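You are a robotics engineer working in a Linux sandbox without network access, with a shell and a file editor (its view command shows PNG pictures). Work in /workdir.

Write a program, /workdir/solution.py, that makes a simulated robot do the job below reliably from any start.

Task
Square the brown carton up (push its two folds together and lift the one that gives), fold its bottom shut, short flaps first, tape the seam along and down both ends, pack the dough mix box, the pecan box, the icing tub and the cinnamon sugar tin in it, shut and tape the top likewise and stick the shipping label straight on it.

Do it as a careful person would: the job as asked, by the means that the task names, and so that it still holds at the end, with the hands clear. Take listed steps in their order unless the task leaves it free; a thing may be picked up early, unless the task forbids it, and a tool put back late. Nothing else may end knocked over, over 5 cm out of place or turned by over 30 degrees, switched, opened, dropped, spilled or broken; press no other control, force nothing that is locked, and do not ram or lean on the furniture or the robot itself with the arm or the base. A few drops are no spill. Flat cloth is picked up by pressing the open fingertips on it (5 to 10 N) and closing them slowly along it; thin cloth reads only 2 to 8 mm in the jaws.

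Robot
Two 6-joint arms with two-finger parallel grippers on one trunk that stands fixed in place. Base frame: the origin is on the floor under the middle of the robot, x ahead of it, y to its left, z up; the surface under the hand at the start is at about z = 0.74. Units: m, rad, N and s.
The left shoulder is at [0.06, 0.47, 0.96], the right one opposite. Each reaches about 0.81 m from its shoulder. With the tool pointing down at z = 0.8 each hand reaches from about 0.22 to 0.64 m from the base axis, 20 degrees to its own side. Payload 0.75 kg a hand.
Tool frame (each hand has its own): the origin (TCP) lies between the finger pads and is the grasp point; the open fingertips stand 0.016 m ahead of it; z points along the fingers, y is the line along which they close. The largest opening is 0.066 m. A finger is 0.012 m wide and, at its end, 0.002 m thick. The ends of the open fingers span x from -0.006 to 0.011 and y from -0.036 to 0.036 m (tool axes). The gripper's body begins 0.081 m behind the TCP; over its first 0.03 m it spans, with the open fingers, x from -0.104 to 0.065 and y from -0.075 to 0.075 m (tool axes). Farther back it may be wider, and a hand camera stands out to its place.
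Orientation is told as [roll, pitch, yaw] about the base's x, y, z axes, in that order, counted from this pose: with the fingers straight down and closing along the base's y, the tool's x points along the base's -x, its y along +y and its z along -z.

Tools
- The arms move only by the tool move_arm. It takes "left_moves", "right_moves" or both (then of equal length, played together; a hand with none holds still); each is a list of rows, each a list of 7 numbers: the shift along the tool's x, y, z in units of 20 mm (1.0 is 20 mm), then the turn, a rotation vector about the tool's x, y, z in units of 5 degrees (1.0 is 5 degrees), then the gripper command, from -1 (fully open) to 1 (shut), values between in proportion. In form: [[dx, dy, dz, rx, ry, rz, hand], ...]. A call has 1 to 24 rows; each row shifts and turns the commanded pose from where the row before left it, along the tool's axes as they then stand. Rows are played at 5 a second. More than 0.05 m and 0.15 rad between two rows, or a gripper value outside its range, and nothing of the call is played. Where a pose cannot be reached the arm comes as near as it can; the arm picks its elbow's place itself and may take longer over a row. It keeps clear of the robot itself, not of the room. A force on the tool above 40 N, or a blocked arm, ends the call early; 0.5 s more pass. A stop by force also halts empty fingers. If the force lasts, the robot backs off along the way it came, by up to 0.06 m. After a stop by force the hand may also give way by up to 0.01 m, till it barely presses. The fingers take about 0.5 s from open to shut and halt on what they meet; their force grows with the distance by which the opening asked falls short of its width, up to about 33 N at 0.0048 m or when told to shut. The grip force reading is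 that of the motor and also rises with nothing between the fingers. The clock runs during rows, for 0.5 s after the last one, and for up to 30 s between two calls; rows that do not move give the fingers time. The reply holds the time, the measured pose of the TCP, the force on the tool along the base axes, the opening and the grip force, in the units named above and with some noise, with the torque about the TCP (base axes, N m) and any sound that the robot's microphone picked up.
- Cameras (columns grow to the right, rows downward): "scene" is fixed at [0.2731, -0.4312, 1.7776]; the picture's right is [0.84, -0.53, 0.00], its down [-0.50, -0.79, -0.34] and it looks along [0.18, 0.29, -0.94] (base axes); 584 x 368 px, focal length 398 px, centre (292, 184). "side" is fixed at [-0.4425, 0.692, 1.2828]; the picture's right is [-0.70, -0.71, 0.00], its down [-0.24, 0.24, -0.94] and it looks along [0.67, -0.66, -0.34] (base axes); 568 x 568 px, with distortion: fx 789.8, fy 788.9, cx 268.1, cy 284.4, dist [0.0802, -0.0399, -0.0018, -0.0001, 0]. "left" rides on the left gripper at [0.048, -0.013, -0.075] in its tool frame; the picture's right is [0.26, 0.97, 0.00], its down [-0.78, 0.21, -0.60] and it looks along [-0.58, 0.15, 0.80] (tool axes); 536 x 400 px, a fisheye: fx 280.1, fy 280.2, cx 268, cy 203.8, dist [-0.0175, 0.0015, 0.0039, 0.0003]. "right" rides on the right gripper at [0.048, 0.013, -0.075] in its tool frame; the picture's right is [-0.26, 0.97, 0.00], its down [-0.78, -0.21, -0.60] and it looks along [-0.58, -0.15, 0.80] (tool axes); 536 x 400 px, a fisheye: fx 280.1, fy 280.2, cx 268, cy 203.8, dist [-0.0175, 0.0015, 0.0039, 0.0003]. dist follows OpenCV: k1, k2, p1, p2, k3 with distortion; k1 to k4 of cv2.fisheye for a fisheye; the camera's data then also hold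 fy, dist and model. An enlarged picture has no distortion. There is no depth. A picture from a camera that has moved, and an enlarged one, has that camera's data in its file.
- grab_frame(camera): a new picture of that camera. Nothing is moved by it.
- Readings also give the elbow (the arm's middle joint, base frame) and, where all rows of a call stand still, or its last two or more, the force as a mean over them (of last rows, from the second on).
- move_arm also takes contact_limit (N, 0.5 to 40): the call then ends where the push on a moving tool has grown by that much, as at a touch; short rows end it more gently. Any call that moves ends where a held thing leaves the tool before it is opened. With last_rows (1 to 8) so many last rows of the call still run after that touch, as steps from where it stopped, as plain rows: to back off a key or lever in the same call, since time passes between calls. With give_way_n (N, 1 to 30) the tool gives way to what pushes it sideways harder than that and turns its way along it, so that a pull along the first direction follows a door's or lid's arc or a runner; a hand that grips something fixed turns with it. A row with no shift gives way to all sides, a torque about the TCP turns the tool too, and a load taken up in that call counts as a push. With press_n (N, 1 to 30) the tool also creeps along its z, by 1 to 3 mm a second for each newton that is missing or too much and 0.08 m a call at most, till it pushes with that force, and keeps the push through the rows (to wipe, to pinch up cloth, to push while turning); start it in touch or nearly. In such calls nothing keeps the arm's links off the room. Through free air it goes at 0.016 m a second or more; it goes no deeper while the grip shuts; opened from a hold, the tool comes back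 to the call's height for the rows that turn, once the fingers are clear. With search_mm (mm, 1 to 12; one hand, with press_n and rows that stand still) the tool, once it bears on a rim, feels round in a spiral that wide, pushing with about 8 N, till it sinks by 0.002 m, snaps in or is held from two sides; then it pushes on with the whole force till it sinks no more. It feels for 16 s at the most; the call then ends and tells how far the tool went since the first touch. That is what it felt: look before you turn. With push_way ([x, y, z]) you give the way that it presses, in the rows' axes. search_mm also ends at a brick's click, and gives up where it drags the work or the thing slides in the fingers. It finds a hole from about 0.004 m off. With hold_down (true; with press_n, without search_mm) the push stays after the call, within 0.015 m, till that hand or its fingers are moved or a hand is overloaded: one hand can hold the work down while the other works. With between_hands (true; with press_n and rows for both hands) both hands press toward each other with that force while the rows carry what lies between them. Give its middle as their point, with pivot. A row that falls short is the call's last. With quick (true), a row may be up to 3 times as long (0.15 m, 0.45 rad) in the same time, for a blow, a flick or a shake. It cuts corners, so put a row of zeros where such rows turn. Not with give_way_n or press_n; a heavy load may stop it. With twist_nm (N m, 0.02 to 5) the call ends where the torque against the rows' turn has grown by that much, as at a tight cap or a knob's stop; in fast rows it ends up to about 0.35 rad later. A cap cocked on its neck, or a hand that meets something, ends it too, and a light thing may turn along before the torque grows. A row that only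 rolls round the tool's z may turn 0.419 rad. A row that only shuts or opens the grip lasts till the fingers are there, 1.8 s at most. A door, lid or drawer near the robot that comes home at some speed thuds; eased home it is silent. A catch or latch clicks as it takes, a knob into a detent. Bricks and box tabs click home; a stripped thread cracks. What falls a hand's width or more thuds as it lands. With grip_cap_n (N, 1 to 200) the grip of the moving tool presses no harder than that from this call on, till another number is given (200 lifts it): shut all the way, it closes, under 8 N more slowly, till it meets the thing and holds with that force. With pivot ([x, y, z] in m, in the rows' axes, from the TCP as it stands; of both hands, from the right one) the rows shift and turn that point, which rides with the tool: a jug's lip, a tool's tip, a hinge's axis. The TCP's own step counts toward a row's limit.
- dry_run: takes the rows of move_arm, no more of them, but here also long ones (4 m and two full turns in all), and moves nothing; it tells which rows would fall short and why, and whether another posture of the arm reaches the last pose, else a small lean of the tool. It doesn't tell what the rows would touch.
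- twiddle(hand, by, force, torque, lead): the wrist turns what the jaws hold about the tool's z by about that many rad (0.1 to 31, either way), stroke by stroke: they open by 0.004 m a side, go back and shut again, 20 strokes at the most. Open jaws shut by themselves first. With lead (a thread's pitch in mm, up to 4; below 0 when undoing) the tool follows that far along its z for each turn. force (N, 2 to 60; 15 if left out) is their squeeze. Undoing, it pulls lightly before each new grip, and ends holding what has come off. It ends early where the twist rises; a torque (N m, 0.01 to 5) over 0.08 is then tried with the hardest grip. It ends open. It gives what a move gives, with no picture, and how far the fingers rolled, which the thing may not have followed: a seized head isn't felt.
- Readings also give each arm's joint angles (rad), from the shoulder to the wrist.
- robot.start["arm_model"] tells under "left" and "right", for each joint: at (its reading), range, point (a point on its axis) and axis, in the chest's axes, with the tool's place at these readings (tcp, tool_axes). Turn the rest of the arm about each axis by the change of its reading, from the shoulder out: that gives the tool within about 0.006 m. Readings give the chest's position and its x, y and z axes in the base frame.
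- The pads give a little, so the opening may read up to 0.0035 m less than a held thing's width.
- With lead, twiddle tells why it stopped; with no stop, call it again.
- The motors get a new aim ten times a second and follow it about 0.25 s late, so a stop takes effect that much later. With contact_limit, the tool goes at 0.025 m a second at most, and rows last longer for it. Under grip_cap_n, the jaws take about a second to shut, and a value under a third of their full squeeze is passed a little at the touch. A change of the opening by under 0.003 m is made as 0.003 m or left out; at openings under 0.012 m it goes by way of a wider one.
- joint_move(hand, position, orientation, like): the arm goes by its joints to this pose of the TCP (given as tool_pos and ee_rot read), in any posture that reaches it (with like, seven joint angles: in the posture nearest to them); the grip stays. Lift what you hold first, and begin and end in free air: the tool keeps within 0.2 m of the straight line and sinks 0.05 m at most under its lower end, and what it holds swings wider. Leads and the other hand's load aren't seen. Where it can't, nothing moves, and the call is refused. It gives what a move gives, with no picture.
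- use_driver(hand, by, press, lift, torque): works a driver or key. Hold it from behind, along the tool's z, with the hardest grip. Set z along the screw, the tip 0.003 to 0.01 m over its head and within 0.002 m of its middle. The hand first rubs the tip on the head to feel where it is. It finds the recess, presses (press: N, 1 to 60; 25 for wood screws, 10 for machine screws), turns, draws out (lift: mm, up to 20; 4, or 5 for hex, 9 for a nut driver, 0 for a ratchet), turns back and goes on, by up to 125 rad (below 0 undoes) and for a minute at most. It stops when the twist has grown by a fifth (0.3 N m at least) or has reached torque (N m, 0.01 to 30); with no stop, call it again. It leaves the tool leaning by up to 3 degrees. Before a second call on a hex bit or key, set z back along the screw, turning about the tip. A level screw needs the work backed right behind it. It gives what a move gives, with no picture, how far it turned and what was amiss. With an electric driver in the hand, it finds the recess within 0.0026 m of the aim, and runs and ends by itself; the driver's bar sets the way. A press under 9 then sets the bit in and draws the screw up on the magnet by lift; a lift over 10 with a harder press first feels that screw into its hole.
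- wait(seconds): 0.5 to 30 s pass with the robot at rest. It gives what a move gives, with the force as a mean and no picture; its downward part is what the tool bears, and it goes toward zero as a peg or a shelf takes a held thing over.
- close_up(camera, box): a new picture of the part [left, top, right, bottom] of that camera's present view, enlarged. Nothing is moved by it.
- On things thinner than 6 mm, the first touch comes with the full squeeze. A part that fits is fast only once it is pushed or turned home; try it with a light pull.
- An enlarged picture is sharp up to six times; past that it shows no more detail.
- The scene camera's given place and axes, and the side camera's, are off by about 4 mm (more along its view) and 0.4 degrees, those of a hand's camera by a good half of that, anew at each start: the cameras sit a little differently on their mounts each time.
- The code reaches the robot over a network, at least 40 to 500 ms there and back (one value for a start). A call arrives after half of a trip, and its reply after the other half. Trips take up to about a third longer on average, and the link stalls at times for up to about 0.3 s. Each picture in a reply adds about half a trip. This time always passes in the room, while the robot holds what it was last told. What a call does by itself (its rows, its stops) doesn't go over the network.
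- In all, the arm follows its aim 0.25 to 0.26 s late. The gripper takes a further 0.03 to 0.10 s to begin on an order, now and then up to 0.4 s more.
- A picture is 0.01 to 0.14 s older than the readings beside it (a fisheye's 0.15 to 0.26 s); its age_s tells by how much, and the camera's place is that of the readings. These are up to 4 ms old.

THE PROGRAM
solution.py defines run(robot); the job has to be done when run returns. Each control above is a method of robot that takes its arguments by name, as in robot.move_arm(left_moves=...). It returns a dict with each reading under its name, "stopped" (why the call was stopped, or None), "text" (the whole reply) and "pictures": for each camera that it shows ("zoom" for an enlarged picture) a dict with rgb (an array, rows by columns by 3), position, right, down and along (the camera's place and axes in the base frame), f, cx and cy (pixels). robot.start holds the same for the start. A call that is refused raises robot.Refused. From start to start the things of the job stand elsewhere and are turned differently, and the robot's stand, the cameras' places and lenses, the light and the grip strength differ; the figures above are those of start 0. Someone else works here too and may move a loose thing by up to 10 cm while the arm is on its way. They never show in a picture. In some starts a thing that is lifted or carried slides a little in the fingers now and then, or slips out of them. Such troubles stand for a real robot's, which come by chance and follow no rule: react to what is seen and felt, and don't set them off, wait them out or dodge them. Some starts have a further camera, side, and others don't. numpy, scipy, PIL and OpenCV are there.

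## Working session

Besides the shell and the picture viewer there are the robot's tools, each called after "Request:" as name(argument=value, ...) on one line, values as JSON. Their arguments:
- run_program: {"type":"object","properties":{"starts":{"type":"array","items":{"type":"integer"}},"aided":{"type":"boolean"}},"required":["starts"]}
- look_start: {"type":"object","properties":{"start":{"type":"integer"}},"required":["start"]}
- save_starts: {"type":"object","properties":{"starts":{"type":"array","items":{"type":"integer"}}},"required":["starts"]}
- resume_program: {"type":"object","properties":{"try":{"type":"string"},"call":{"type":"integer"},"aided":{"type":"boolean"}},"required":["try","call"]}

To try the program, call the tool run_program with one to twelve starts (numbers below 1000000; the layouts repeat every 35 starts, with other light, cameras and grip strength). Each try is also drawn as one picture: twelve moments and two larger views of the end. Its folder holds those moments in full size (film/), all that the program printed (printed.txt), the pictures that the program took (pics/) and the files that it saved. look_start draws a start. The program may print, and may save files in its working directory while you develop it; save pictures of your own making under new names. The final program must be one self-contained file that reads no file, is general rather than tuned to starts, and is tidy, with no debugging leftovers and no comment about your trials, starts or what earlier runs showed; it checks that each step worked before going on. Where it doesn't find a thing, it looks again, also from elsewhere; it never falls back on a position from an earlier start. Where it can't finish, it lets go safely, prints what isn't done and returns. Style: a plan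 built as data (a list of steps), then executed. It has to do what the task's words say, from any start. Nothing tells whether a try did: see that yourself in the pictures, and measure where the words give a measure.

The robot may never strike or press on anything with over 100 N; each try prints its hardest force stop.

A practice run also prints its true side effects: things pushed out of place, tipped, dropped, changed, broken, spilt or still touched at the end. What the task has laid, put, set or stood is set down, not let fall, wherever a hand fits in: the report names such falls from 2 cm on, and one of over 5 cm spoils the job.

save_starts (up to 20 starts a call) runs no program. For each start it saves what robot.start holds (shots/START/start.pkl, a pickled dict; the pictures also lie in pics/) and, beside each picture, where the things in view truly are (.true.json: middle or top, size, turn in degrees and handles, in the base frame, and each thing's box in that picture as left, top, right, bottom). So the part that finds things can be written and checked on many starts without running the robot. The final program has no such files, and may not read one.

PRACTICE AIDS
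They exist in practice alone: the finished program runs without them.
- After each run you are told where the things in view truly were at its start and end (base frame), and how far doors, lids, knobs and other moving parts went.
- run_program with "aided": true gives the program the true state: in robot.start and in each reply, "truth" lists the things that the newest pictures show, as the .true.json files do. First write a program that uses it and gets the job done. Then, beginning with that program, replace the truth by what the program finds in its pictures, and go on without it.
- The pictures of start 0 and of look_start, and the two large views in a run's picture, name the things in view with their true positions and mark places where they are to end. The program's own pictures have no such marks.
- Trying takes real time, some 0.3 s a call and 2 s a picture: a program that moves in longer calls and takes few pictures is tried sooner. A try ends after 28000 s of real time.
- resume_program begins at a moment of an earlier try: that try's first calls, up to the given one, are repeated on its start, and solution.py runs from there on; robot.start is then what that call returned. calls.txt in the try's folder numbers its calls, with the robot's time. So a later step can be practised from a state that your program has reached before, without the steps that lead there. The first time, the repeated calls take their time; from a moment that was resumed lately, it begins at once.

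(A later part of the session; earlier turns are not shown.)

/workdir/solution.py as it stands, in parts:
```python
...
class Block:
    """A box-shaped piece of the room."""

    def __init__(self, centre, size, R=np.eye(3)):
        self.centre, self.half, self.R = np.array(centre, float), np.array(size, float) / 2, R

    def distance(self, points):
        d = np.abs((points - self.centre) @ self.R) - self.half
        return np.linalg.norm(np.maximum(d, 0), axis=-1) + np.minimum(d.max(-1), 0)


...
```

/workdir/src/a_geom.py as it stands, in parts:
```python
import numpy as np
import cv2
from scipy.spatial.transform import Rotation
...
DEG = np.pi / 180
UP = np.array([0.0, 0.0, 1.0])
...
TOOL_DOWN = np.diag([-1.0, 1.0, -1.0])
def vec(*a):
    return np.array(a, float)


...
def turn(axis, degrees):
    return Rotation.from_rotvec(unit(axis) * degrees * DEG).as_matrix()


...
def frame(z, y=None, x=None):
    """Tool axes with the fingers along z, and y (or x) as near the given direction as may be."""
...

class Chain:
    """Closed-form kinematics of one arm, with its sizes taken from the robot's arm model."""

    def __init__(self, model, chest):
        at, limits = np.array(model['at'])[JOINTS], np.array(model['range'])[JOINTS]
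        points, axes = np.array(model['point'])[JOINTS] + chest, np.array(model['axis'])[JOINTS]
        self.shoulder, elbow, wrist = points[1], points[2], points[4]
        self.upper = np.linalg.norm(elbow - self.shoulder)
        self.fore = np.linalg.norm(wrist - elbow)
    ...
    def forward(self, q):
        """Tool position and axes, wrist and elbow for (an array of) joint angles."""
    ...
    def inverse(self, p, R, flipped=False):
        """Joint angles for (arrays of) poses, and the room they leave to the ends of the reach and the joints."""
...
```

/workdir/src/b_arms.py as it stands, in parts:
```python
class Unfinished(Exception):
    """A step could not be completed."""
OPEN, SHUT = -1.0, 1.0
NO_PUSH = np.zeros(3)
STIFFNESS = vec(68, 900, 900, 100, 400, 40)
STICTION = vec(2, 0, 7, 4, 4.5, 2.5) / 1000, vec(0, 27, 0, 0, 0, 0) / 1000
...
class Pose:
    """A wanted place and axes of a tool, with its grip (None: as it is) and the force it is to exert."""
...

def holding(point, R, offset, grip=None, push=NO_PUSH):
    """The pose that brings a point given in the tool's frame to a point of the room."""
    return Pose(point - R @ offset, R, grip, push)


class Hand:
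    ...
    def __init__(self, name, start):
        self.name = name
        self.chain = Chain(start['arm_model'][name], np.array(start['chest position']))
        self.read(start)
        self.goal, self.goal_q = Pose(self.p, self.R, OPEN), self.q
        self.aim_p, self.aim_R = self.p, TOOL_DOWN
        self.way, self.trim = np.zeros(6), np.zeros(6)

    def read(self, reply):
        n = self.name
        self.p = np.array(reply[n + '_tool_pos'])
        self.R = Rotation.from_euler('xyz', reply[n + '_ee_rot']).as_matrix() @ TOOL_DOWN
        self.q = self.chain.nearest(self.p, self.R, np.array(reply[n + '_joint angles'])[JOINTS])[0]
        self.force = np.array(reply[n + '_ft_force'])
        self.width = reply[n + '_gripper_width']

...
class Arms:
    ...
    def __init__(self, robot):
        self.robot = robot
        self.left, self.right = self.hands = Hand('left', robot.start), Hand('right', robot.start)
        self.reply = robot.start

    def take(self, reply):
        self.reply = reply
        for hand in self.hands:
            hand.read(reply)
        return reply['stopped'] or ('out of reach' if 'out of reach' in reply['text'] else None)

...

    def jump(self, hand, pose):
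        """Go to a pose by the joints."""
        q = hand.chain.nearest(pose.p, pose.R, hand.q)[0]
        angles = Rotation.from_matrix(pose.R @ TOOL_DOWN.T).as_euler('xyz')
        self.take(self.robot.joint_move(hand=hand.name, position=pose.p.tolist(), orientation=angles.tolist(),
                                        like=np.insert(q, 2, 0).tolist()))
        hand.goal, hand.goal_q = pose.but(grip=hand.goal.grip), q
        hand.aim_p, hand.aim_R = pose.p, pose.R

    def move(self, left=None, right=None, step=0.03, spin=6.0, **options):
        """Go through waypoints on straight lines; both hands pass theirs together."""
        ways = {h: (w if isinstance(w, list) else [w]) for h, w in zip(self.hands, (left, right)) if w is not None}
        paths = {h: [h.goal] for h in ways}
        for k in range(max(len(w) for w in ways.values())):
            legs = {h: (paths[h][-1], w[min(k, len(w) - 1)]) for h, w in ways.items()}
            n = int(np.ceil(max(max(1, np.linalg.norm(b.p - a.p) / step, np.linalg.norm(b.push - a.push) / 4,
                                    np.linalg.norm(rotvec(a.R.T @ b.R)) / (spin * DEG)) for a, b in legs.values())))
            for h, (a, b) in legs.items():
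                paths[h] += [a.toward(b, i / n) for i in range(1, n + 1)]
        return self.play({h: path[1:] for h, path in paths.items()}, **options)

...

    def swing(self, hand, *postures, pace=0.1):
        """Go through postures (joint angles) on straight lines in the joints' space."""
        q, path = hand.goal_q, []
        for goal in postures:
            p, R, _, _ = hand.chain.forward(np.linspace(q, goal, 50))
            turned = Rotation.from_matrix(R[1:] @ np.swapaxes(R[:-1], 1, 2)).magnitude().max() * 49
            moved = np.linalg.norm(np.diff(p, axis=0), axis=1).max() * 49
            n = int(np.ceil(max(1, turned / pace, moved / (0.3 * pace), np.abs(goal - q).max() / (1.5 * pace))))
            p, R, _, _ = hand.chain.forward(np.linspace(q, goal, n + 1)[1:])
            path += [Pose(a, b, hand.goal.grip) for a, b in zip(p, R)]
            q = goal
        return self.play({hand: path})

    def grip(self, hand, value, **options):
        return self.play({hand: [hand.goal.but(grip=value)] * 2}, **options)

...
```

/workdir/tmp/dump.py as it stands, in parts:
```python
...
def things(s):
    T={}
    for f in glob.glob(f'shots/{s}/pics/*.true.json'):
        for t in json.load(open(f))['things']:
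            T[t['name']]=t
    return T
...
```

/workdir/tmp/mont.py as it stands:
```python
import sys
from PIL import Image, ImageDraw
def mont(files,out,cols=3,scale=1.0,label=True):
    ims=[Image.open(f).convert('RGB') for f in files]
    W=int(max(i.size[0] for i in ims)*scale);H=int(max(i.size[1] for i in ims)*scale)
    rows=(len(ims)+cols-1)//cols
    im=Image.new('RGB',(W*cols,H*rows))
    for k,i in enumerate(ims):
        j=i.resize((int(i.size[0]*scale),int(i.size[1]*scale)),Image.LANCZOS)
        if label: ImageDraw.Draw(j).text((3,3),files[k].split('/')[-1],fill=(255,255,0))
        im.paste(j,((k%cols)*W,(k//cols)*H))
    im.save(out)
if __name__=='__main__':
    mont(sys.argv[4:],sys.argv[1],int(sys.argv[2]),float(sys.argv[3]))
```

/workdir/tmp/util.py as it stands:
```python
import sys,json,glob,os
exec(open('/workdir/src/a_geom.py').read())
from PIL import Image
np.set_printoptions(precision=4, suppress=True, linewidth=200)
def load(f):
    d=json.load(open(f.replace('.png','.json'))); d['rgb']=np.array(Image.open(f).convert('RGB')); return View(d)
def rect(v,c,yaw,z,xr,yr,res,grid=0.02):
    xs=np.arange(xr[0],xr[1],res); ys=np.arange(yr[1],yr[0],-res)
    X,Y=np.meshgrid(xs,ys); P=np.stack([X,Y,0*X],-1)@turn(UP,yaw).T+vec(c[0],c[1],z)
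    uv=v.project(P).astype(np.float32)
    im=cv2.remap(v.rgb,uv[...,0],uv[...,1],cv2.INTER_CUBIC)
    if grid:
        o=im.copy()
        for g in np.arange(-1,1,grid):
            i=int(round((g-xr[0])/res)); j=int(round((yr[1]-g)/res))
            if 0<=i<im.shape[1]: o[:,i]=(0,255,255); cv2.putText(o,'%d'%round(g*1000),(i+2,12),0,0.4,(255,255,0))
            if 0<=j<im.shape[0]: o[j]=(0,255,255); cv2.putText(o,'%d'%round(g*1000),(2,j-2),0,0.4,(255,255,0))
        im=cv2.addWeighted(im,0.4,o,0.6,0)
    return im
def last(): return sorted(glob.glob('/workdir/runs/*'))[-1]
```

View /workdir/tmp/a.png

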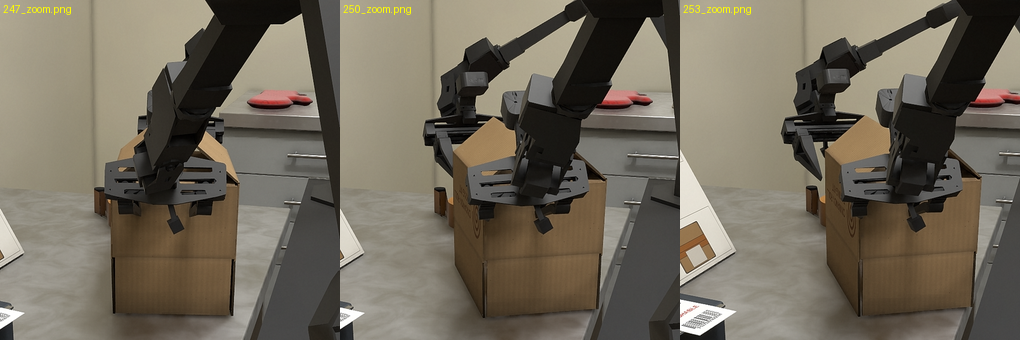

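```bash
cd /workdir && python3 - <<'E'
import sys; sys.path.insert(0,'tmp')
from mont import mont
mont([f'shots/{s}/pics/000_scene.png' for s in range(35)],'tmp/a.png',5,0.62,False)
E
```

```text
(no output)
```

View /workdir/tmp/a.png

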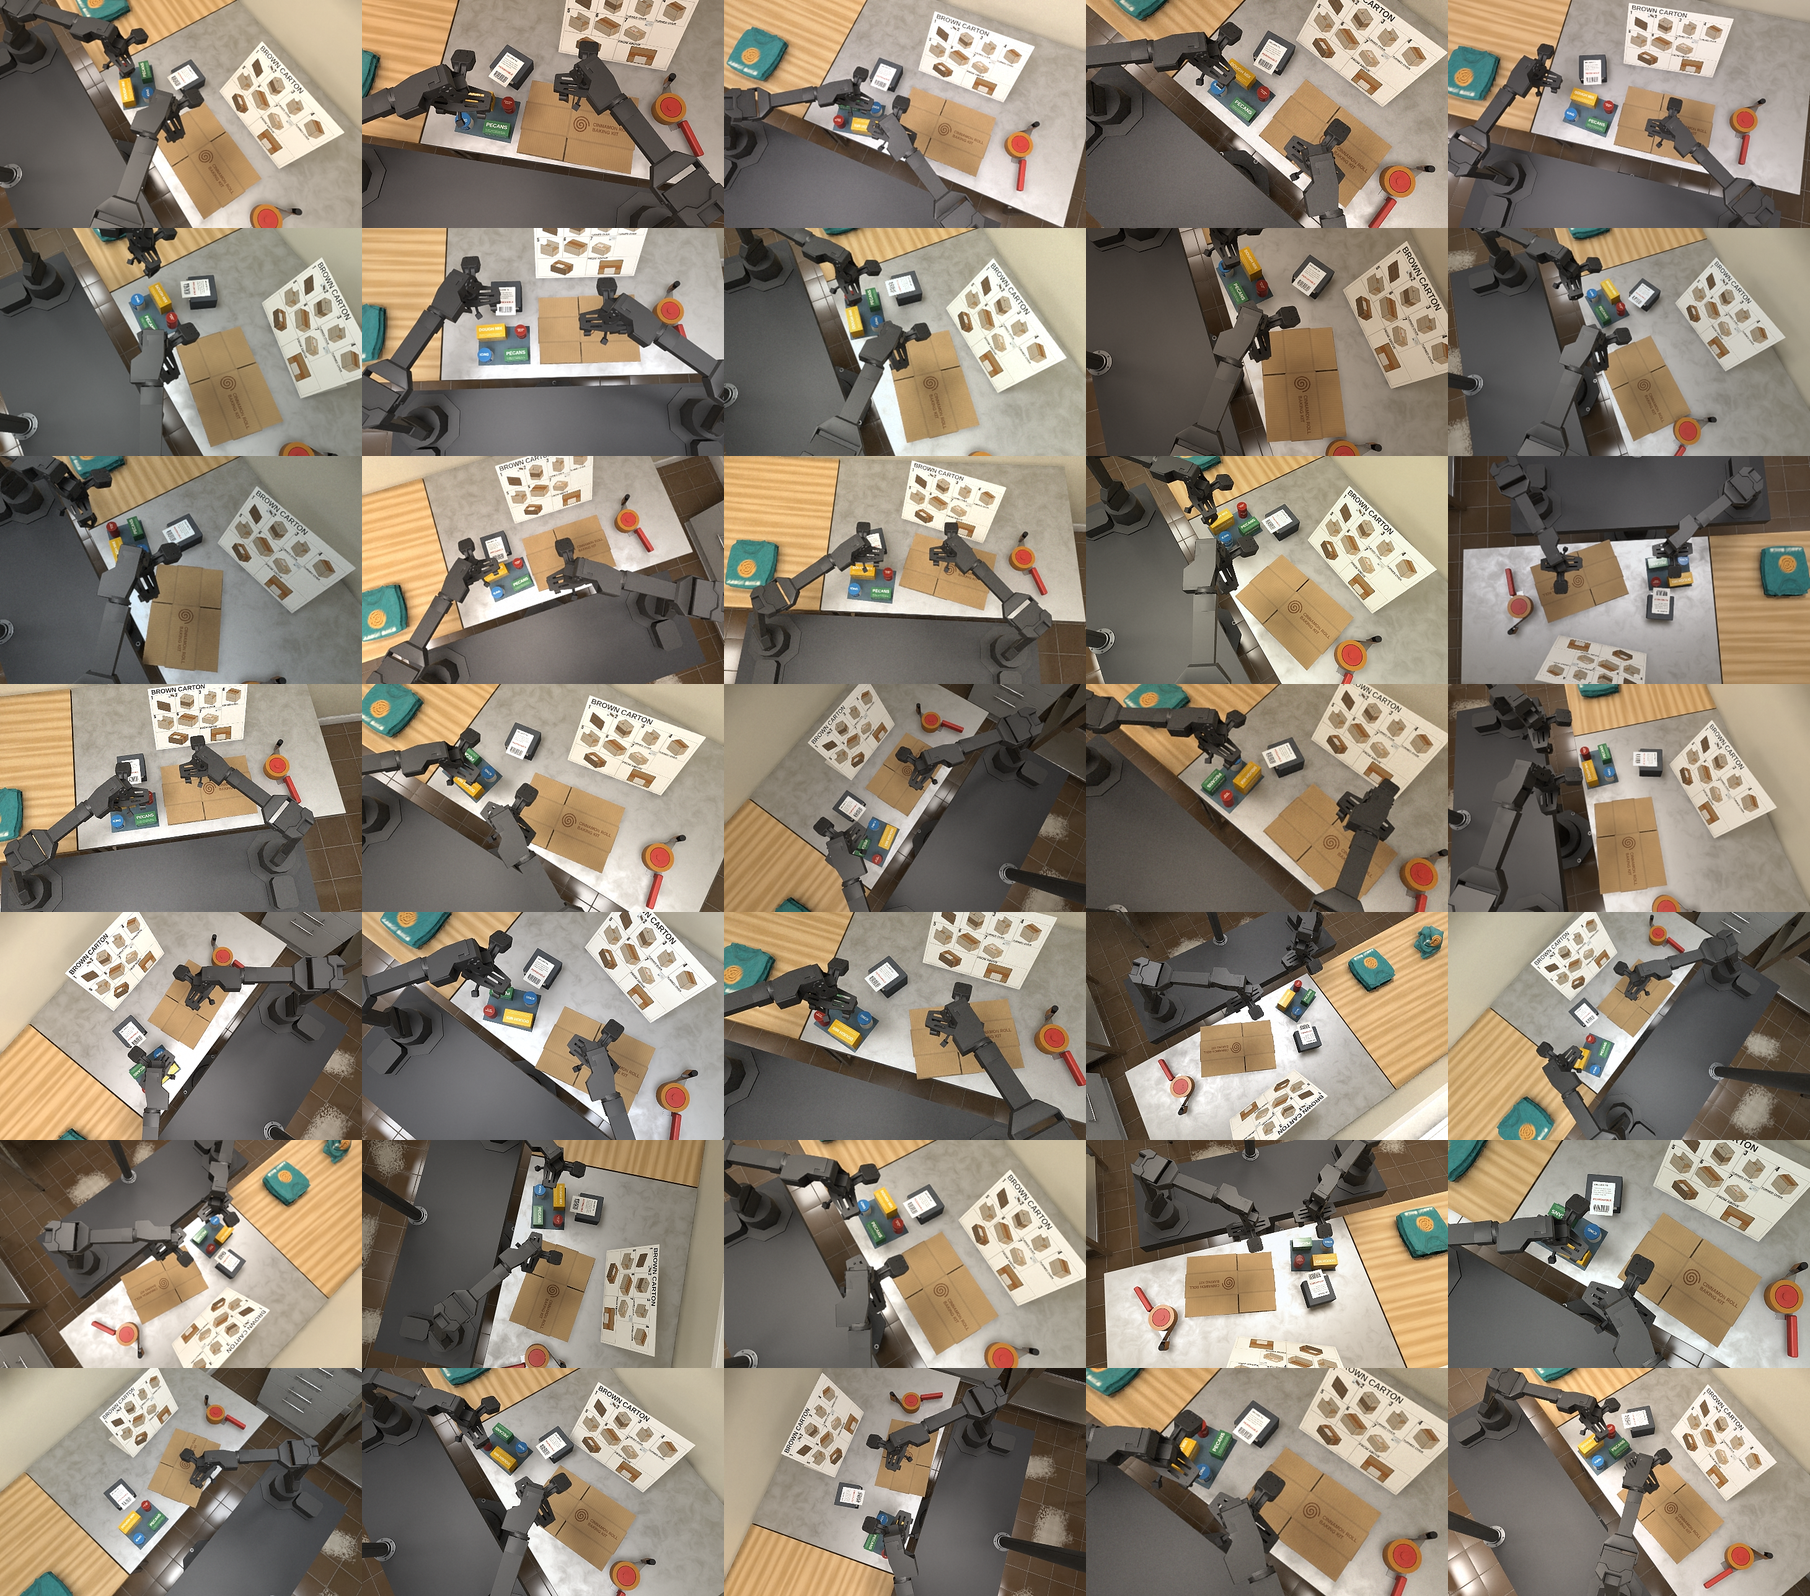

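```bash
cd /workdir && cat src/exp10.py src/exp16.py
```

```text
def square(A):
    L,R=A.left,A.right
    c,u,v,_=carton(A.robot.start); c[2]=0.74
    def P(a,b,w): return c+a*u+b*v+w*UP
    def lt(p,T,F=0,Fz=0,w=0.066):
        Rt=frame(-UP*np.cos(T*DEG)-u*np.sin(T*DEG),y=u)
        return holding(p,Rt,vec(0.004,w/2,0.016),jaw(w),-F*u+Fz*UP)
    def rt(p,T,F=0,Fz=0):
        Rt=frame(-UP*np.cos(T*DEG)+u*np.sin(T*DEG),y=u)
        return holding(p,Rt,vec(0.004,-0.033,0.016),OPEN,F*u+Fz*UP)
    def tip(h): return ((h.p+h.R@vec(0.004,h.width/2*(1 if h is L else -1),0.016))-c)@np.column_stack([u,v,UP])
    TL,TR,b=25,20,0.0
    A.jump(L,L.goal); A.jump(R,R.goal)
    A.move(left=lt(P(0.135,b,0.2),TL),right=rt(P(-0.305,b,0.2),TR))
    A.move(left=lt(P(0.135,b,0.012),TL),right=rt(P(-0.305,b,0.012),TR),step=0.015); A.settle(L,R); state(A,'near')
    A.feel(L,-UP,0.03); A.feel(R,-UP,0.03); state(A,'down')
    zl,zr=tip(L)[2],tip(R)[2]; log('table',zl,zr)
    for hl,hr in ((-0.001,0.007),(-0.001,0.009),(-0.001,0.005)):
        A.move(left=lt(P(0.13,b,zl+hl),TL),right=rt(P(-0.295,b,zr+hr),TR),step=0.005); A.settle(R,within=0.001)
        log('  H0',tip(L)-vec(0,0,zl),tip(R)-vec(0,0,zr))
        A.move(left=lt(P(0.12,b,zl+hl),TL,3),right=rt(P(-0.29,b,zr+hr),TR,3),step=0.003)
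        log('  H1',tip(L)-vec(0,0,zl),tip(R)-vec(0,0,zr))
        A.move(left=lt(P(0.12,b,zl+hl),TL,22),right=rt(P(-0.29,b,zr+hr),TR,22),step=0.003); state(A,'sq %g %g'%(hl,hr))
        log('  H2',tip(L)-vec(0,0,zl),tip(R)-vec(0,0,zr))
        def C(g): return P(-0.12-0.17*np.cos(g*DEG),b,zr+0.004+0.17*np.sin(g*DEG))
        A.move(left=lt(P(0.12,b,zl+hl),TL,22),right=rt(C(14),TR,22,2),step=0.005); state(A,' lift')
        log('  H3',tip(L)-vec(0,0,zl),tip(R)-vec(0,0,zr))
        g=carton(A.reply)[3]
        if g>6: break
        A.move(left=lt(P(0.12,b,zl+hl),TL,5),right=rt(C(2),TR,5),step=0.005)
        A.move(left=lt(P(0.13,b,zl+hl),TL,0),right=rt(P(-0.30,b,zr+hr),TR,0),step=0.005); state(A,' rel')
        c,u,v,_=carton(A.reply); c[2]=0.74
    A.move(left=[lt(P(0.12,b,zl+hl),TL+10,18,0,w) for w in np.linspace(0.066,0,12)],right=rt(C(14),TR,18,1)); state(A,'shut')
    for g,F in ((20,18),(30,14),(45,9),(60,5),(75,3),(88,2)):
        s=0.13*(1-np.cos(g*DEG))
        A.move(left=lt(P(0.12-s,b,zl+0.002),max(TL+10,g-35),F,0,0),right=rt(C(g)-s*u,TR,F,0.5),step=0.006); state(A,'g%d'%g)
        log('  H',tip(L)-vec(0,0,zl),tip(R)-vec(0,0,zr))
    snap(A,'')
    c,u,v,g0=carton(A.reply); c[2]=0.74
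    if g0<60: return
    def top(g,press,back=0):
        s=0.17-0.022/np.sin(g*DEG)
        return rt(P(-0.124-s*np.cos(g*DEG)-back,0,0.004+s*np.sin(g*DEG)-press),TR)
    A.move(right=top(g0,0.006),step=0.004); state(A,'press'); snap(A,'')
    A.move(left=[lt(P(0.16,0,0.05),40,w=0),lt(P(0.27,0,0.28),30,w=0)]); state(A,'left off'); snap(A,'')
    for g in (100,110,120,130,140):
        A.move(right=top(g,0.008),step=0.006); state(A,'o%d'%g); snap(A,'')
    for g in (130,120,110,100,90,80,70):
        A.move(right=top(g,0.004 if g>100 else -0.005),step=0.008); state(A,'b%d'%g)
    A.move(right=top(70,-0.08),step=0.008); state(A,'up'); snap(A,'')
    A.take(A.robot.wait(seconds=10)); state(A,'waited')
def run(robot):
    A=Arms(robot); square(A)
def run(robot):
    A=Arms(robot); L,R=A.left,A.right
    A.jump(L,L.goal); A.jump(R,R.goal)
    r=snap(A,'',('scene','side')); S=View(r['pictures']['side'])
    c,u,v,g=carton(r); c[2]=0.74
    def P(a,b,w): return c+a*u+b*v+w*UP
    def pose(p,al,grip): return holding(p,turn(u,al)@frame(turn(UP,15)@v,y=-UP),vec(0.004,0,0.016),grip)
    def see(t): state(A,t+' ff=%g'%A.reply['right_finger_force']); zoom_at(A,'side',S,R.p,70)
    A.move(right=R.goal.but(vec(-0.05,0,0.08)),left=L.goal.but(vec(0,0.2,0.05)))
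    p0=P(-0.01,-0.10,0.175)
    jumpf(A,R,pose(p0-0.06*v+0.12*UP,25,OPEN))
    A.move(right=[pose(p0-0.055*v+0.02*UP,25,OPEN),pose(p0,25,OPEN)],step=0.015); see('around')
    p1=P(-0.01,-0.096,0.195)
    A.move(right=pose(p1,25,SHUT),step=0.005); A.grip(R,SHUT); see('pinch')
    p2=vec(0.45,-0.15,0.74+0.325)
    for s in (0.25,0.5,0.75,1.0):
        p=p1+(p2-p1)*s; p[2]=0.74+np.interp(s,[0,0.25,0.5,0.75,1],[0.195,0.27,0.32,0.345,0.35])
        A.move(right=pose(p,25+75*s,SHUT),step=0.012,spin=4); see('s%g'%s)
    for dx,z,al in ((0.0,0.31,100),(0.02,0.28,97),(0.04,0.262,93),(0.045,0.245,90)):
        A.move(right=pose(vec(0.45+dx,-0.15,0.74+z),al,SHUT),step=0.008,spin=4); see('down%g'%z)
    A.grip(R,jaw(0.04)); A.move(right=R.goal.but(0.08*UP)); see('off'); r=snap(A,'',('scene','side'))
```

```bash
cd /workdir && cp -r src src_old && cat > src/c_room.py <<'E'


TABLE = 0.74
FINGER_BALLS = np.array([(0, 1, 15, 1), (9, 1, 15, 1), (-1, 4, 2, 4), (9, 4, 2, 4), (-4, 7, -12, 7), (9, 7, -12, 7),
                         (-8, 10, -28, 10), (10, 10, -28, 10), (-11, 13, -45, 13), (11, 13, -45, 13),
                         (-11, 13, -66, 13), (11, 13, -66, 13)]) / 1000
BODY_BALLS = np.array([(x, y, -90, 14) for x in (-17, 17) for y in (-62, -37, -12, 12, 37, 62)]
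                      + [(52, 17, -82, 17), (-90, 0, -118, 28), (-55, 0, -120, 22)]
                      + [(0, 0, z, 38) for z in (-130, -165, -200)]) / 1000
BODY = 6 + len(BODY_BALLS)


class Block:
    """A box-shaped piece of the room."""

    def __init__(self, centre, size, R=np.eye(3)):
        self.centre, self.half, self.R = np.array(centre, float), np.array(size, float) / 2, R

    def distance(self, points):
        d = np.abs((points - self.centre) @ self.R) - self.half
        return np.linalg.norm(np.maximum(d, 0), axis=-1) + np.minimum(d.max(-1), 0)


def balls(hand, q, width):
    """Centres and radii of balls that fill the forearm, the hand's body, the fingers and the load, in this order."""
    p, R, wrist, elbow = hand.chain.forward(q)
    finger = FINGER_BALLS + vec(0, width / 2, 0, 0)
    own = np.vstack([BODY_BALLS * vec(1, -hand.side, 1, 1), finger, finger * vec(1, -1, 1, 1), hand.load])
    along = np.linspace(0.15, 1, 6)[:, None]
    centres = np.concatenate([wrist[..., None, :] + along * (elbow - wrist)[..., None, :],
                              p[..., None, :] + own[:, :3] @ np.swapaxes(R, -1, -2)], -2)
    return centres, np.concatenate([np.full(6, 0.04), own[:, 3]])


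def route(free, start, goal, low, high):
    """Postures that lead from start to goal by free straight legs, found by growing two trees."""
    chance = np.random.default_rng(1)
    trees = [[start]], [[goal]]
    found = [start, goal] if free(start, goal) else None
    for k in range(1500):
        if found:
            break
        mine, others = trees[k % 2], trees[1 - k % 2]
        aim = np.clip(start + (goal - start) * chance.random() + chance.normal(0, 0.25 + k / 600, 6), low, high)
        base = min(mine, key=lambda way: np.abs(way[-1] - aim).sum())
        aim = base[-1] + (aim - base[-1]) * chance.uniform(0.3, 1)
        if abs(aim[4]) > 0.15 and free(base[-1], aim):
            mine.append(base + [aim])
            meet = min(others, key=lambda way: np.abs(way[-1] - aim).sum())
            if free(aim, meet[-1]):
                found = (mine[-1] + meet[::-1])[::1 - 2 * (k % 2)]
    if not found:
        return None
    way, k = [], 0
    while k < len(found) - 1:
        k = next(j for j in range(len(found) - 1, k, -1) if j == k + 1 or free(found[k], found[j]))
        way.append(found[k])
    return way


class Way:
    """Poses of one hand that it can go through, with the choice that gave them and their joint angles."""

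    def __init__(self, hand, option, poses, q, merit):
        self.hand, self.option, self.poses, self.q, self.merit = hand, option, poses, q, merit


class Mover(Arms):
    """Arms that know the room: they pick ways that they can follow, and travel around things."""

    def __init__(self, robot):
        super().__init__(robot)
        self.room = {'table': [Block((0.7, 0, TABLE - 0.1), (1.1, 3, 0.2))],
                     'stand': [Block((-0.13, 0, 0.73), (0.6, 1.5, 0.2))]}

    def other(self, hand):
        return self.left if hand is self.right else self.right

    def gaps(self, hand, q, width, touch=(), ignore=()):
        """The least gap to the room; the fingers and the load may meet what is to be touched."""
        centres, radii = balls(hand, q, width)
        base = Block(hand.chain.shoulder - 0.05 * UP, (0.16, 0.16, 0.24))
        gaps = [(base.distance(centres[..., 6:, :]) - radii[6:]).min(-1)]
        for name, blocks in self.room.items():
            n = BODY if name in touch else None
            gaps += [(b.distance(centres[..., :n, :]) - radii[:n]).min(-1) for b in blocks if name not in ignore]
        return np.min(gaps, axis=0)

    def ways(self, hand, make, options, touch=(), ignore=(), width=0.066, gap=0.02):
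        """The ways that the hand can follow, best first. Each option is a cost followed by arguments for make."""
        paths = [make(*option[1:]) for option in options]
        p, R = (np.array([[getattr(pose, k) for pose in path] for path in paths]) for k in 'pR')
        found = []
        for flipped in (False, True):
            q, room = hand.chain.inverse(p.reshape(-1, 3), R.reshape(-1, 3, 3), flipped)
            q, room = q.reshape(len(paths), -1, 6), room.reshape(len(paths), -1)
            ease = np.minimum(room - 0.07, np.abs(q[..., 4]) - 0.2).min(1) / 0.2
            smooth = np.abs(np.diff(q, axis=1)).max((1, 2), initial=0) < 1.0
            for k in np.flatnonzero((ease > 0) & smooth):
                clear = self.gaps(hand, q[k], width, touch, ignore).min() / gap
                cost = options[k][0] + 0.02 * np.abs(q[k, 0] - hand.q).max() + 0.05 * flipped
                if clear > 0:
                    found.append(Way(hand, options[k][1:], paths[k], q[k], min(ease[k], 1) + min(clear, 1) - cost))
        return sorted(found, key=lambda way: -way.merit)

    def choose(self, hand, make, options, **rules):
        found = self.ways(hand, make, options, **rules)
        if not found:
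            raise Unfinished('the %s hand has no free way within its reach' % hand.name)
        return found[0]

    def travel(self, hand, goal, ignore=()):
        """Go to a posture by the joints, clear of the room and of the other arm."""
        other = self.other(hand)
        there, sizes = balls(other, other.q, other.width)

        def gaps(q):
            centres, radii = balls(hand, q, hand.width)
            apart = np.linalg.norm(centres[..., None, :] - there, axis=-1) - radii[:, None] - sizes
            return np.minimum(self.gaps(hand, q, hand.width, ignore=ignore), apart.min((-1, -2)) - 0.01)

        ends = np.array([hand.q, goal])
        at_ends = gaps(ends) - 0.004

        def free(a, b):
            q = np.linspace(a, b, 3 + int(np.abs(b - a) @ vec(20, 20, 15, 8, 8, 6)))
            needed = (at_ends + 0.04 * np.abs(q[:, None] - ends)[..., :3].max(-1)).min(-1)
            return np.all(gaps(q) > np.minimum(needed, 0.035))

        way = route(free, hand.q, goal, hand.chain.low + 0.1, hand.chain.high - 0.1)
        if way is None:
            raise Unfinished('the %s arm finds no free route' % hand.name)
        for a, b in zip([hand.q] + way, way):
            for q in np.linspace(a, b, 2 + int(np.abs(b - a) @ vec(0.6, 0.6, 0.6, 0.3, 0.3, 0.2)))[1:]:
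                if abs(q[4]) > 0.12 or np.allclose(q, goal):
                    self.jump(hand, q)

    def enter(self, *ways):
        """Take up the first pose of each way."""
        for way in ways:
            if way.poses[0].grip not in (None, way.hand.goal.grip):
                self.grip(way.hand, way.poses[0].grip)
            self.travel(way.hand, way.q[0])
E
python3 - <<'E'
s=open('/workdir/src/b_arms.py').read()
s=s.replace("""        self.name = name
        self.chain""","""        self.name, self.side, self.load = name, 1 if name == 'left' else -1, NO_LOAD
        self.chain""")
s=s.replace("NO_PUSH = np.zeros(3)\n","NO_PUSH, NO_LOAD = np.zeros(3), np.zeros((0, 4))\nTIP = vec(0.004, 0, 0.016)\n")
s=s.replace('''def holding(point, R, offset, grip=None, push=NO_PUSH):
    """The pose that brings a point given in the tool's frame to a point of the room."""
''','''def holding(point, R, grip=None, push=NO_PUSH, offset=TIP):
    """The pose that brings the fingertips, or another point given in the tool's frame, to a point of the room."""
''')
a=s.index("    def jump("); b=s.index("    def move(")
s=s[:a]+'''    def jump(self, hand, q):
        """Go to a posture by the joints."""
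        p, R, _, _ = hand.chain.forward(q)
        angles = Rotation.from_matrix(R @ TOOL_DOWN.T).as_euler('xyz')
        self.take(self.robot.joint_move(hand=hand.name, position=p.tolist(), orientation=angles.tolist(),
                                        like=np.insert(q, 2, 0).tolist()))
        hand.goal, hand.goal_q = Pose(p, R, hand.goal.grip), q
        hand.aim_p, hand.aim_R = p, R

'''+s[b:]
a=s.index("    def swing("); b=s.index("    def grip(")
s=s[:a]+s[b:]
s=s.replace('''        self.reply = reply
        for hand''','''        self.reply = reply
        self.heard += ' '.join(line for line in reply['text'].split('\\n') if line.startswith('heard'))
        for hand''').replace("        self.reply = robot.start\n","        self.reply, self.heard = robot.start, ''\n")
open('/workdir/src/b_arms.py','w').write(s.rstrip()+'\n')
s=open('/workdir/src/a_geom.py').read()
s=s.replace('''class Chain:''','''def heading(degrees):
    return vec(np.cos(degrees * DEG), np.sin(degrees * DEG), 0)


def bearing(v):
    return np.arctan2(v[1], v[0]) / DEG


def leaning(toward, degrees):
    """The direction of fingers that point down while the wrist leans toward a side."""
    return -UP * np.cos(degrees * DEG) - toward * np.sin(degrees * DEG)


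def choices(*axes):
    """All combinations of values, each led by its cost; an axis lists its values in the order of preference."""
    return [(0.06 * sum(picks), *(axis[k] for axis, k in zip(axes, picks)))
            for picks in itertools.product(*(range(len(axis)) for axis in axes))]


class Chain:''').replace("import numpy as np\n","import itertools\n\nimport numpy as np\n")
open('/workdir/src/a_geom.py','w').write(s)
E
cat > src/d_carton.py <<'E'


HALF_LONG, HALF_WIDE, WALL, FLAP = 0.122, 0.087, 0.111, 0.085
LEFT, RIGHT, FAR, NEAR = SIDES = (1, 0), (-1, 0), (0, 1), (0, -1)


class Carton:
    """The standing carton: the middle of its upper rim, its heading and the angles of its upper flaps (90 is shut)."""

    def __init__(self, centre, facing, angles=(0, 0, 0, 0)):
        self.c, self.facing, self.angles = np.array(centre, float), facing, dict(zip(SIDES, angles))
        self.v, self.u = heading(facing), heading(facing + 90)
        self.R = np.column_stack([self.v, self.u, UP])

    def at(self, along, across=0.0, up=0.0):
        return self.c + along * self.u + across * self.v + up * UP

    def out(self, side):
        return side[0] * self.u + side[1] * self.v

    def flap(self, side, angle):
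        """The middle of a flap's hinge, the direction from there to its edge, and its outer normal."""
        out, cos, sin = self.out(side), np.cos(angle * DEG), np.sin(angle * DEG)
        hinge = self.at(side[0] * HALF_LONG, side[1] * HALF_WIDE, -0.004 * abs(side[0]))
        return hinge, UP * cos - out * sin, out * cos + UP * sin

    def on(self, side, angle, radius, off=0.002):
        hinge, along, normal = self.flap(side, angle)
        return hinge + radius * along + off * normal

    def walls(self):
        height = self.c[2] - TABLE
        return [Block(self.at(a * HALF_LONG, b * HALF_WIDE, -height / 2),
                      (0.178 if a else 0.004, 0.248 if b else 0.004, height), self.R) for a, b in SIDES]

    def flaps(self):
        blocks = []
        for side, angle in self.angles.items():
            hinge, along, normal = self.flap(side, angle)
            blocks.append(Block(hinge + FLAP / 2 * along, (FLAP, 0.162 if side[0] else 0.24, 0.004),
                                np.column_stack([along, np.cross(normal, along), normal])))
        return blocks
E
cat > tmp/t4.py <<'E'
for f in ('tmp/util.py','src/b_arms.py','src/c_room.py','src/d_carton.py'): exec(open(f).read())
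import pickle,time
class Rb: start=pickle.load(open('shots/24/start.pkl','rb'))
A=Mover(Rb); L,R=A.left,A.right
def fam(B):
    u,v=B.u,B.v; F={}
    F['S1L']=(L,lambda T:[holding(B.on(LEFT,a,0.066),frame(leaning(u,T),x=u)) for a in (0,30,60,97)],choices((58,50,66,45,74)))
    def s1r(T,s):
        Rt=frame(turn(u,T)@leaning(-u,8),x=s*v); y=np.sign(Rt[:,1]@-u)
        return [holding(B.on(RIGHT,a,0.07),Rt,offset=vec(0.004,y*0.033,0.016)) for a in (0,30,60,97)]+[holding(B.at(0,0,-0.024),Rt),holding(B.at(0,0,-0.024)-0.13*Rt[:,2],Rt)]
    F['S1R']=(R,s1r,choices((0,-8,8,-15),(1,-1)))
    def pin(s,side):
        def f(T,x):
            o=[]
            for b,back in ((0,0.1),(0,0),(25,0),(45,0),(65,0),(40,0.1)):
                h,d,n=B.flap(side,b); z=-d*np.cos(T*DEG)-s*u*np.sin(T*DEG)
                o.append(holding(h+0.038*d+s*0.072*u-back*z,frame(z,x=-s*x*u)))
            return o
        return f
    F['S3Lfar']=(L,pin(1,FAR),choices((52,45,60,68),(1,-1)))
    F['S3Lnear']=(L,pin(1,NEAR),choices((52,45,60,68),(1,-1)))
    def s5(side):
        def f(T,h,a0):
            t=heading(B.facing+h)
            return [holding(B.on(side,a,0.062)+a0*u,frame(leaning(t,T),x=t)) for a in (0,30,60,95)]
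        return f
    F['S5Lfar']=(L,s5(FAR),choices((50,40,60),(70,50,90,30),(0.02,)))
    F['S5Rnear']=(R,s5(NEAR),choices((35,25,45,15),(180,200,160,230),(0.0,)))
    F['hold']=(L,lambda T,a:[holding(B.at(a,0,h),frame(leaning(u,T),x=u)) for h in (0.09,0.04,-0.02)],choices((50,42,58,35),(0.04,0.06)))
    F['brace']=(L,lambda T,h:[holding(B.at(0.06,0.062,z),frame(leaning(heading(B.facing+h),T),x=heading(B.facing+h))) for z in (0.05,-0.02)],choices((50,42,58),(40,50,30,60)))
    for n,H,s in (('sqL',L,1),('sqR',R,-1)):
        def f(T,k,s=s):
            t=turn(UP,k)@(s*u)
            return [holding(vec(*B.at(s*0.124,w)[:2],z),frame(leaning(t,T),x=t)) for w,z in ((0,0.84),(0.04,0.90),(0,0.92))]
        F[n]=(H,f,choices((55,48,62,70),(0,15,-15,30,-30)))
    return F
if __name__=='__main__':
  for psi in (30,38,46,54):
    for x,y in ((0.38,-0.15),(0.38,-0.19),(0.46,-0.15),(0.46,-0.19)):
        s='psi%d %.2f %.2f '%(psi,x,y); M={}
        for z in (0.937,0.851):
            for n,(H,f,o) in fam(Carton((x,y,z),psi)).items():
                w=A.ways(H,f,o,touch=('table',)); M[n]=min(M.get(n,9),w[0].merit-1 if w else -1)
        print(s+' '.join('%s %4.1f'%k for k in M.items()))
E
python3 tmp/t4.py
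```

```text
psi30 0.38 -0.15 S1L  0.7 S1R  0.9 S3Lfar  0.6 S3Lnear -1.0 S5Lfar  1.0 S5Rnear  0.9 hold  0.8 brace  1.0 sqL  0.8 sqR  0.9
psi30 0.38 -0.19 S1L  0.7 S1R  0.9 S3Lfar  0.9 S3Lnear -1.0 S5Lfar  0.9 S5Rnear  0.9 hold  0.9 brace  0.9 sqL  0.8 sqR  0.9
psi30 0.46 -0.15 S1L  0.7 S1R  0.9 S3Lfar -1.0 S3Lnear -1.0 S5Lfar  0.4 S5Rnear  0.9 hold  0.9 brace  0.6 sqL  0.8 sqR  0.8
psi30 0.46 -0.19 S1L  0.8 S1R  0.9 S3Lfar  0.5 S3Lnear  0.4 S5Lfar -1.0 S5Rnear  0.9 hold  0.7 brace -0.1 sqL  0.8 sqR  0.8
psi38 0.38 -0.15 S1L  0.8 S1R  0.9 S3Lfar  0.7 S3Lnear  0.7 S5Lfar  0.9 S5Rnear  0.9 hold  0.9 brace  1.0 sqL  0.9 sqR  0.9
psi38 0.38 -0.19 S1L  0.8 S1R  0.9 S3Lfar  0.7 S3Lnear -1.0 S5Lfar  0.8 S5Rnear  0.8 hold  0.9 brace  1.0 sqL  0.9 sqR  0.9
psi38 0.46 -0.15 S1L  0.7 S1R  0.9 S3Lfar  0.9 S3Lnear -1.0 S5Lfar  0.9 S5Rnear  0.9 hold  0.9 brace  0.9 sqL  0.8 sqR  0.7
psi38 0.46 -0.19 S1L  0.7 S1R  0.9 S3Lfar  0.1 S3Lnear  0.7 S5Lfar  0.4 S5Rnear  0.9 hold  0.7 brace  0.6 sqL  0.9 sqR  0.8
psi46 0.38 -0.15 S1L  1.0 S1R  0.9 S3Lfar  0.8 S3Lnear  0.6 S5Lfar  0.9 S5Rnear  0.9 hold  1.0 brace  1.0 sqL  0.9 sqR  0.9
psi46 0.38 -0.19 S1L  1.0 S1R  0.9 S3Lfar  0.8 S3Lnear  0.6 S5Lfar  0.9 S5Rnear  0.9 hold  1.0 brace  1.0 sqL  1.0 sqR  0.9
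psi46 0.46 -0.15 S1L  0.8 S1R  0.9 S3Lfar  0.6 S3Lnear  0.5 S5Lfar  0.9 S5Rnear  0.9 hold  0.9 brace  1.0 sqL  0.9 sqR  0.7
psi46 0.46 -0.19 S1L  0.9 S1R  0.9 S3Lfar  0.4 S3Lnear -1.0 S5Lfar  0.4 S5Rnear  0.9 hold  0.8 brace  0.8 sqL  0.9 sqR  0.7
psi54 0.38 -0.15 S1L  1.0 S1R  0.9 S3Lfar  0.9 S3Lnear  0.7 S5Lfar  0.9 S5Rnear  0.9 hold  1.0 brace  1.0 sqL  0.9 sqR  0.8
psi54 0.38 -0.19 S1L  1.0 S1R  0.9 S3Lfar  0.7 S3Lnear  0.3 S5Lfar  0.9 S5Rnear  0.9 hold  0.9 brace  1.0 sqL  0.9 sqR  0.8
psi54 0.46 -0.15 S1L  1.0 S1R  0.9 S3Lfar  0.8 S3Lnear  0.6 S5Lfar  0.9 S5Rnear  0.9 hold  0.9 brace  1.0 sqL  1.0 sqR -1.0
psi54 0.46 -0.19 S1L  0.8 S1R  0.9 S3Lfar  0.4 S3Lnear  0.1 S5Lfar  0.5 S5Rnear  0.9 hold  0.6 brace  0.9 sqL  1.0 sqR -1.0
```

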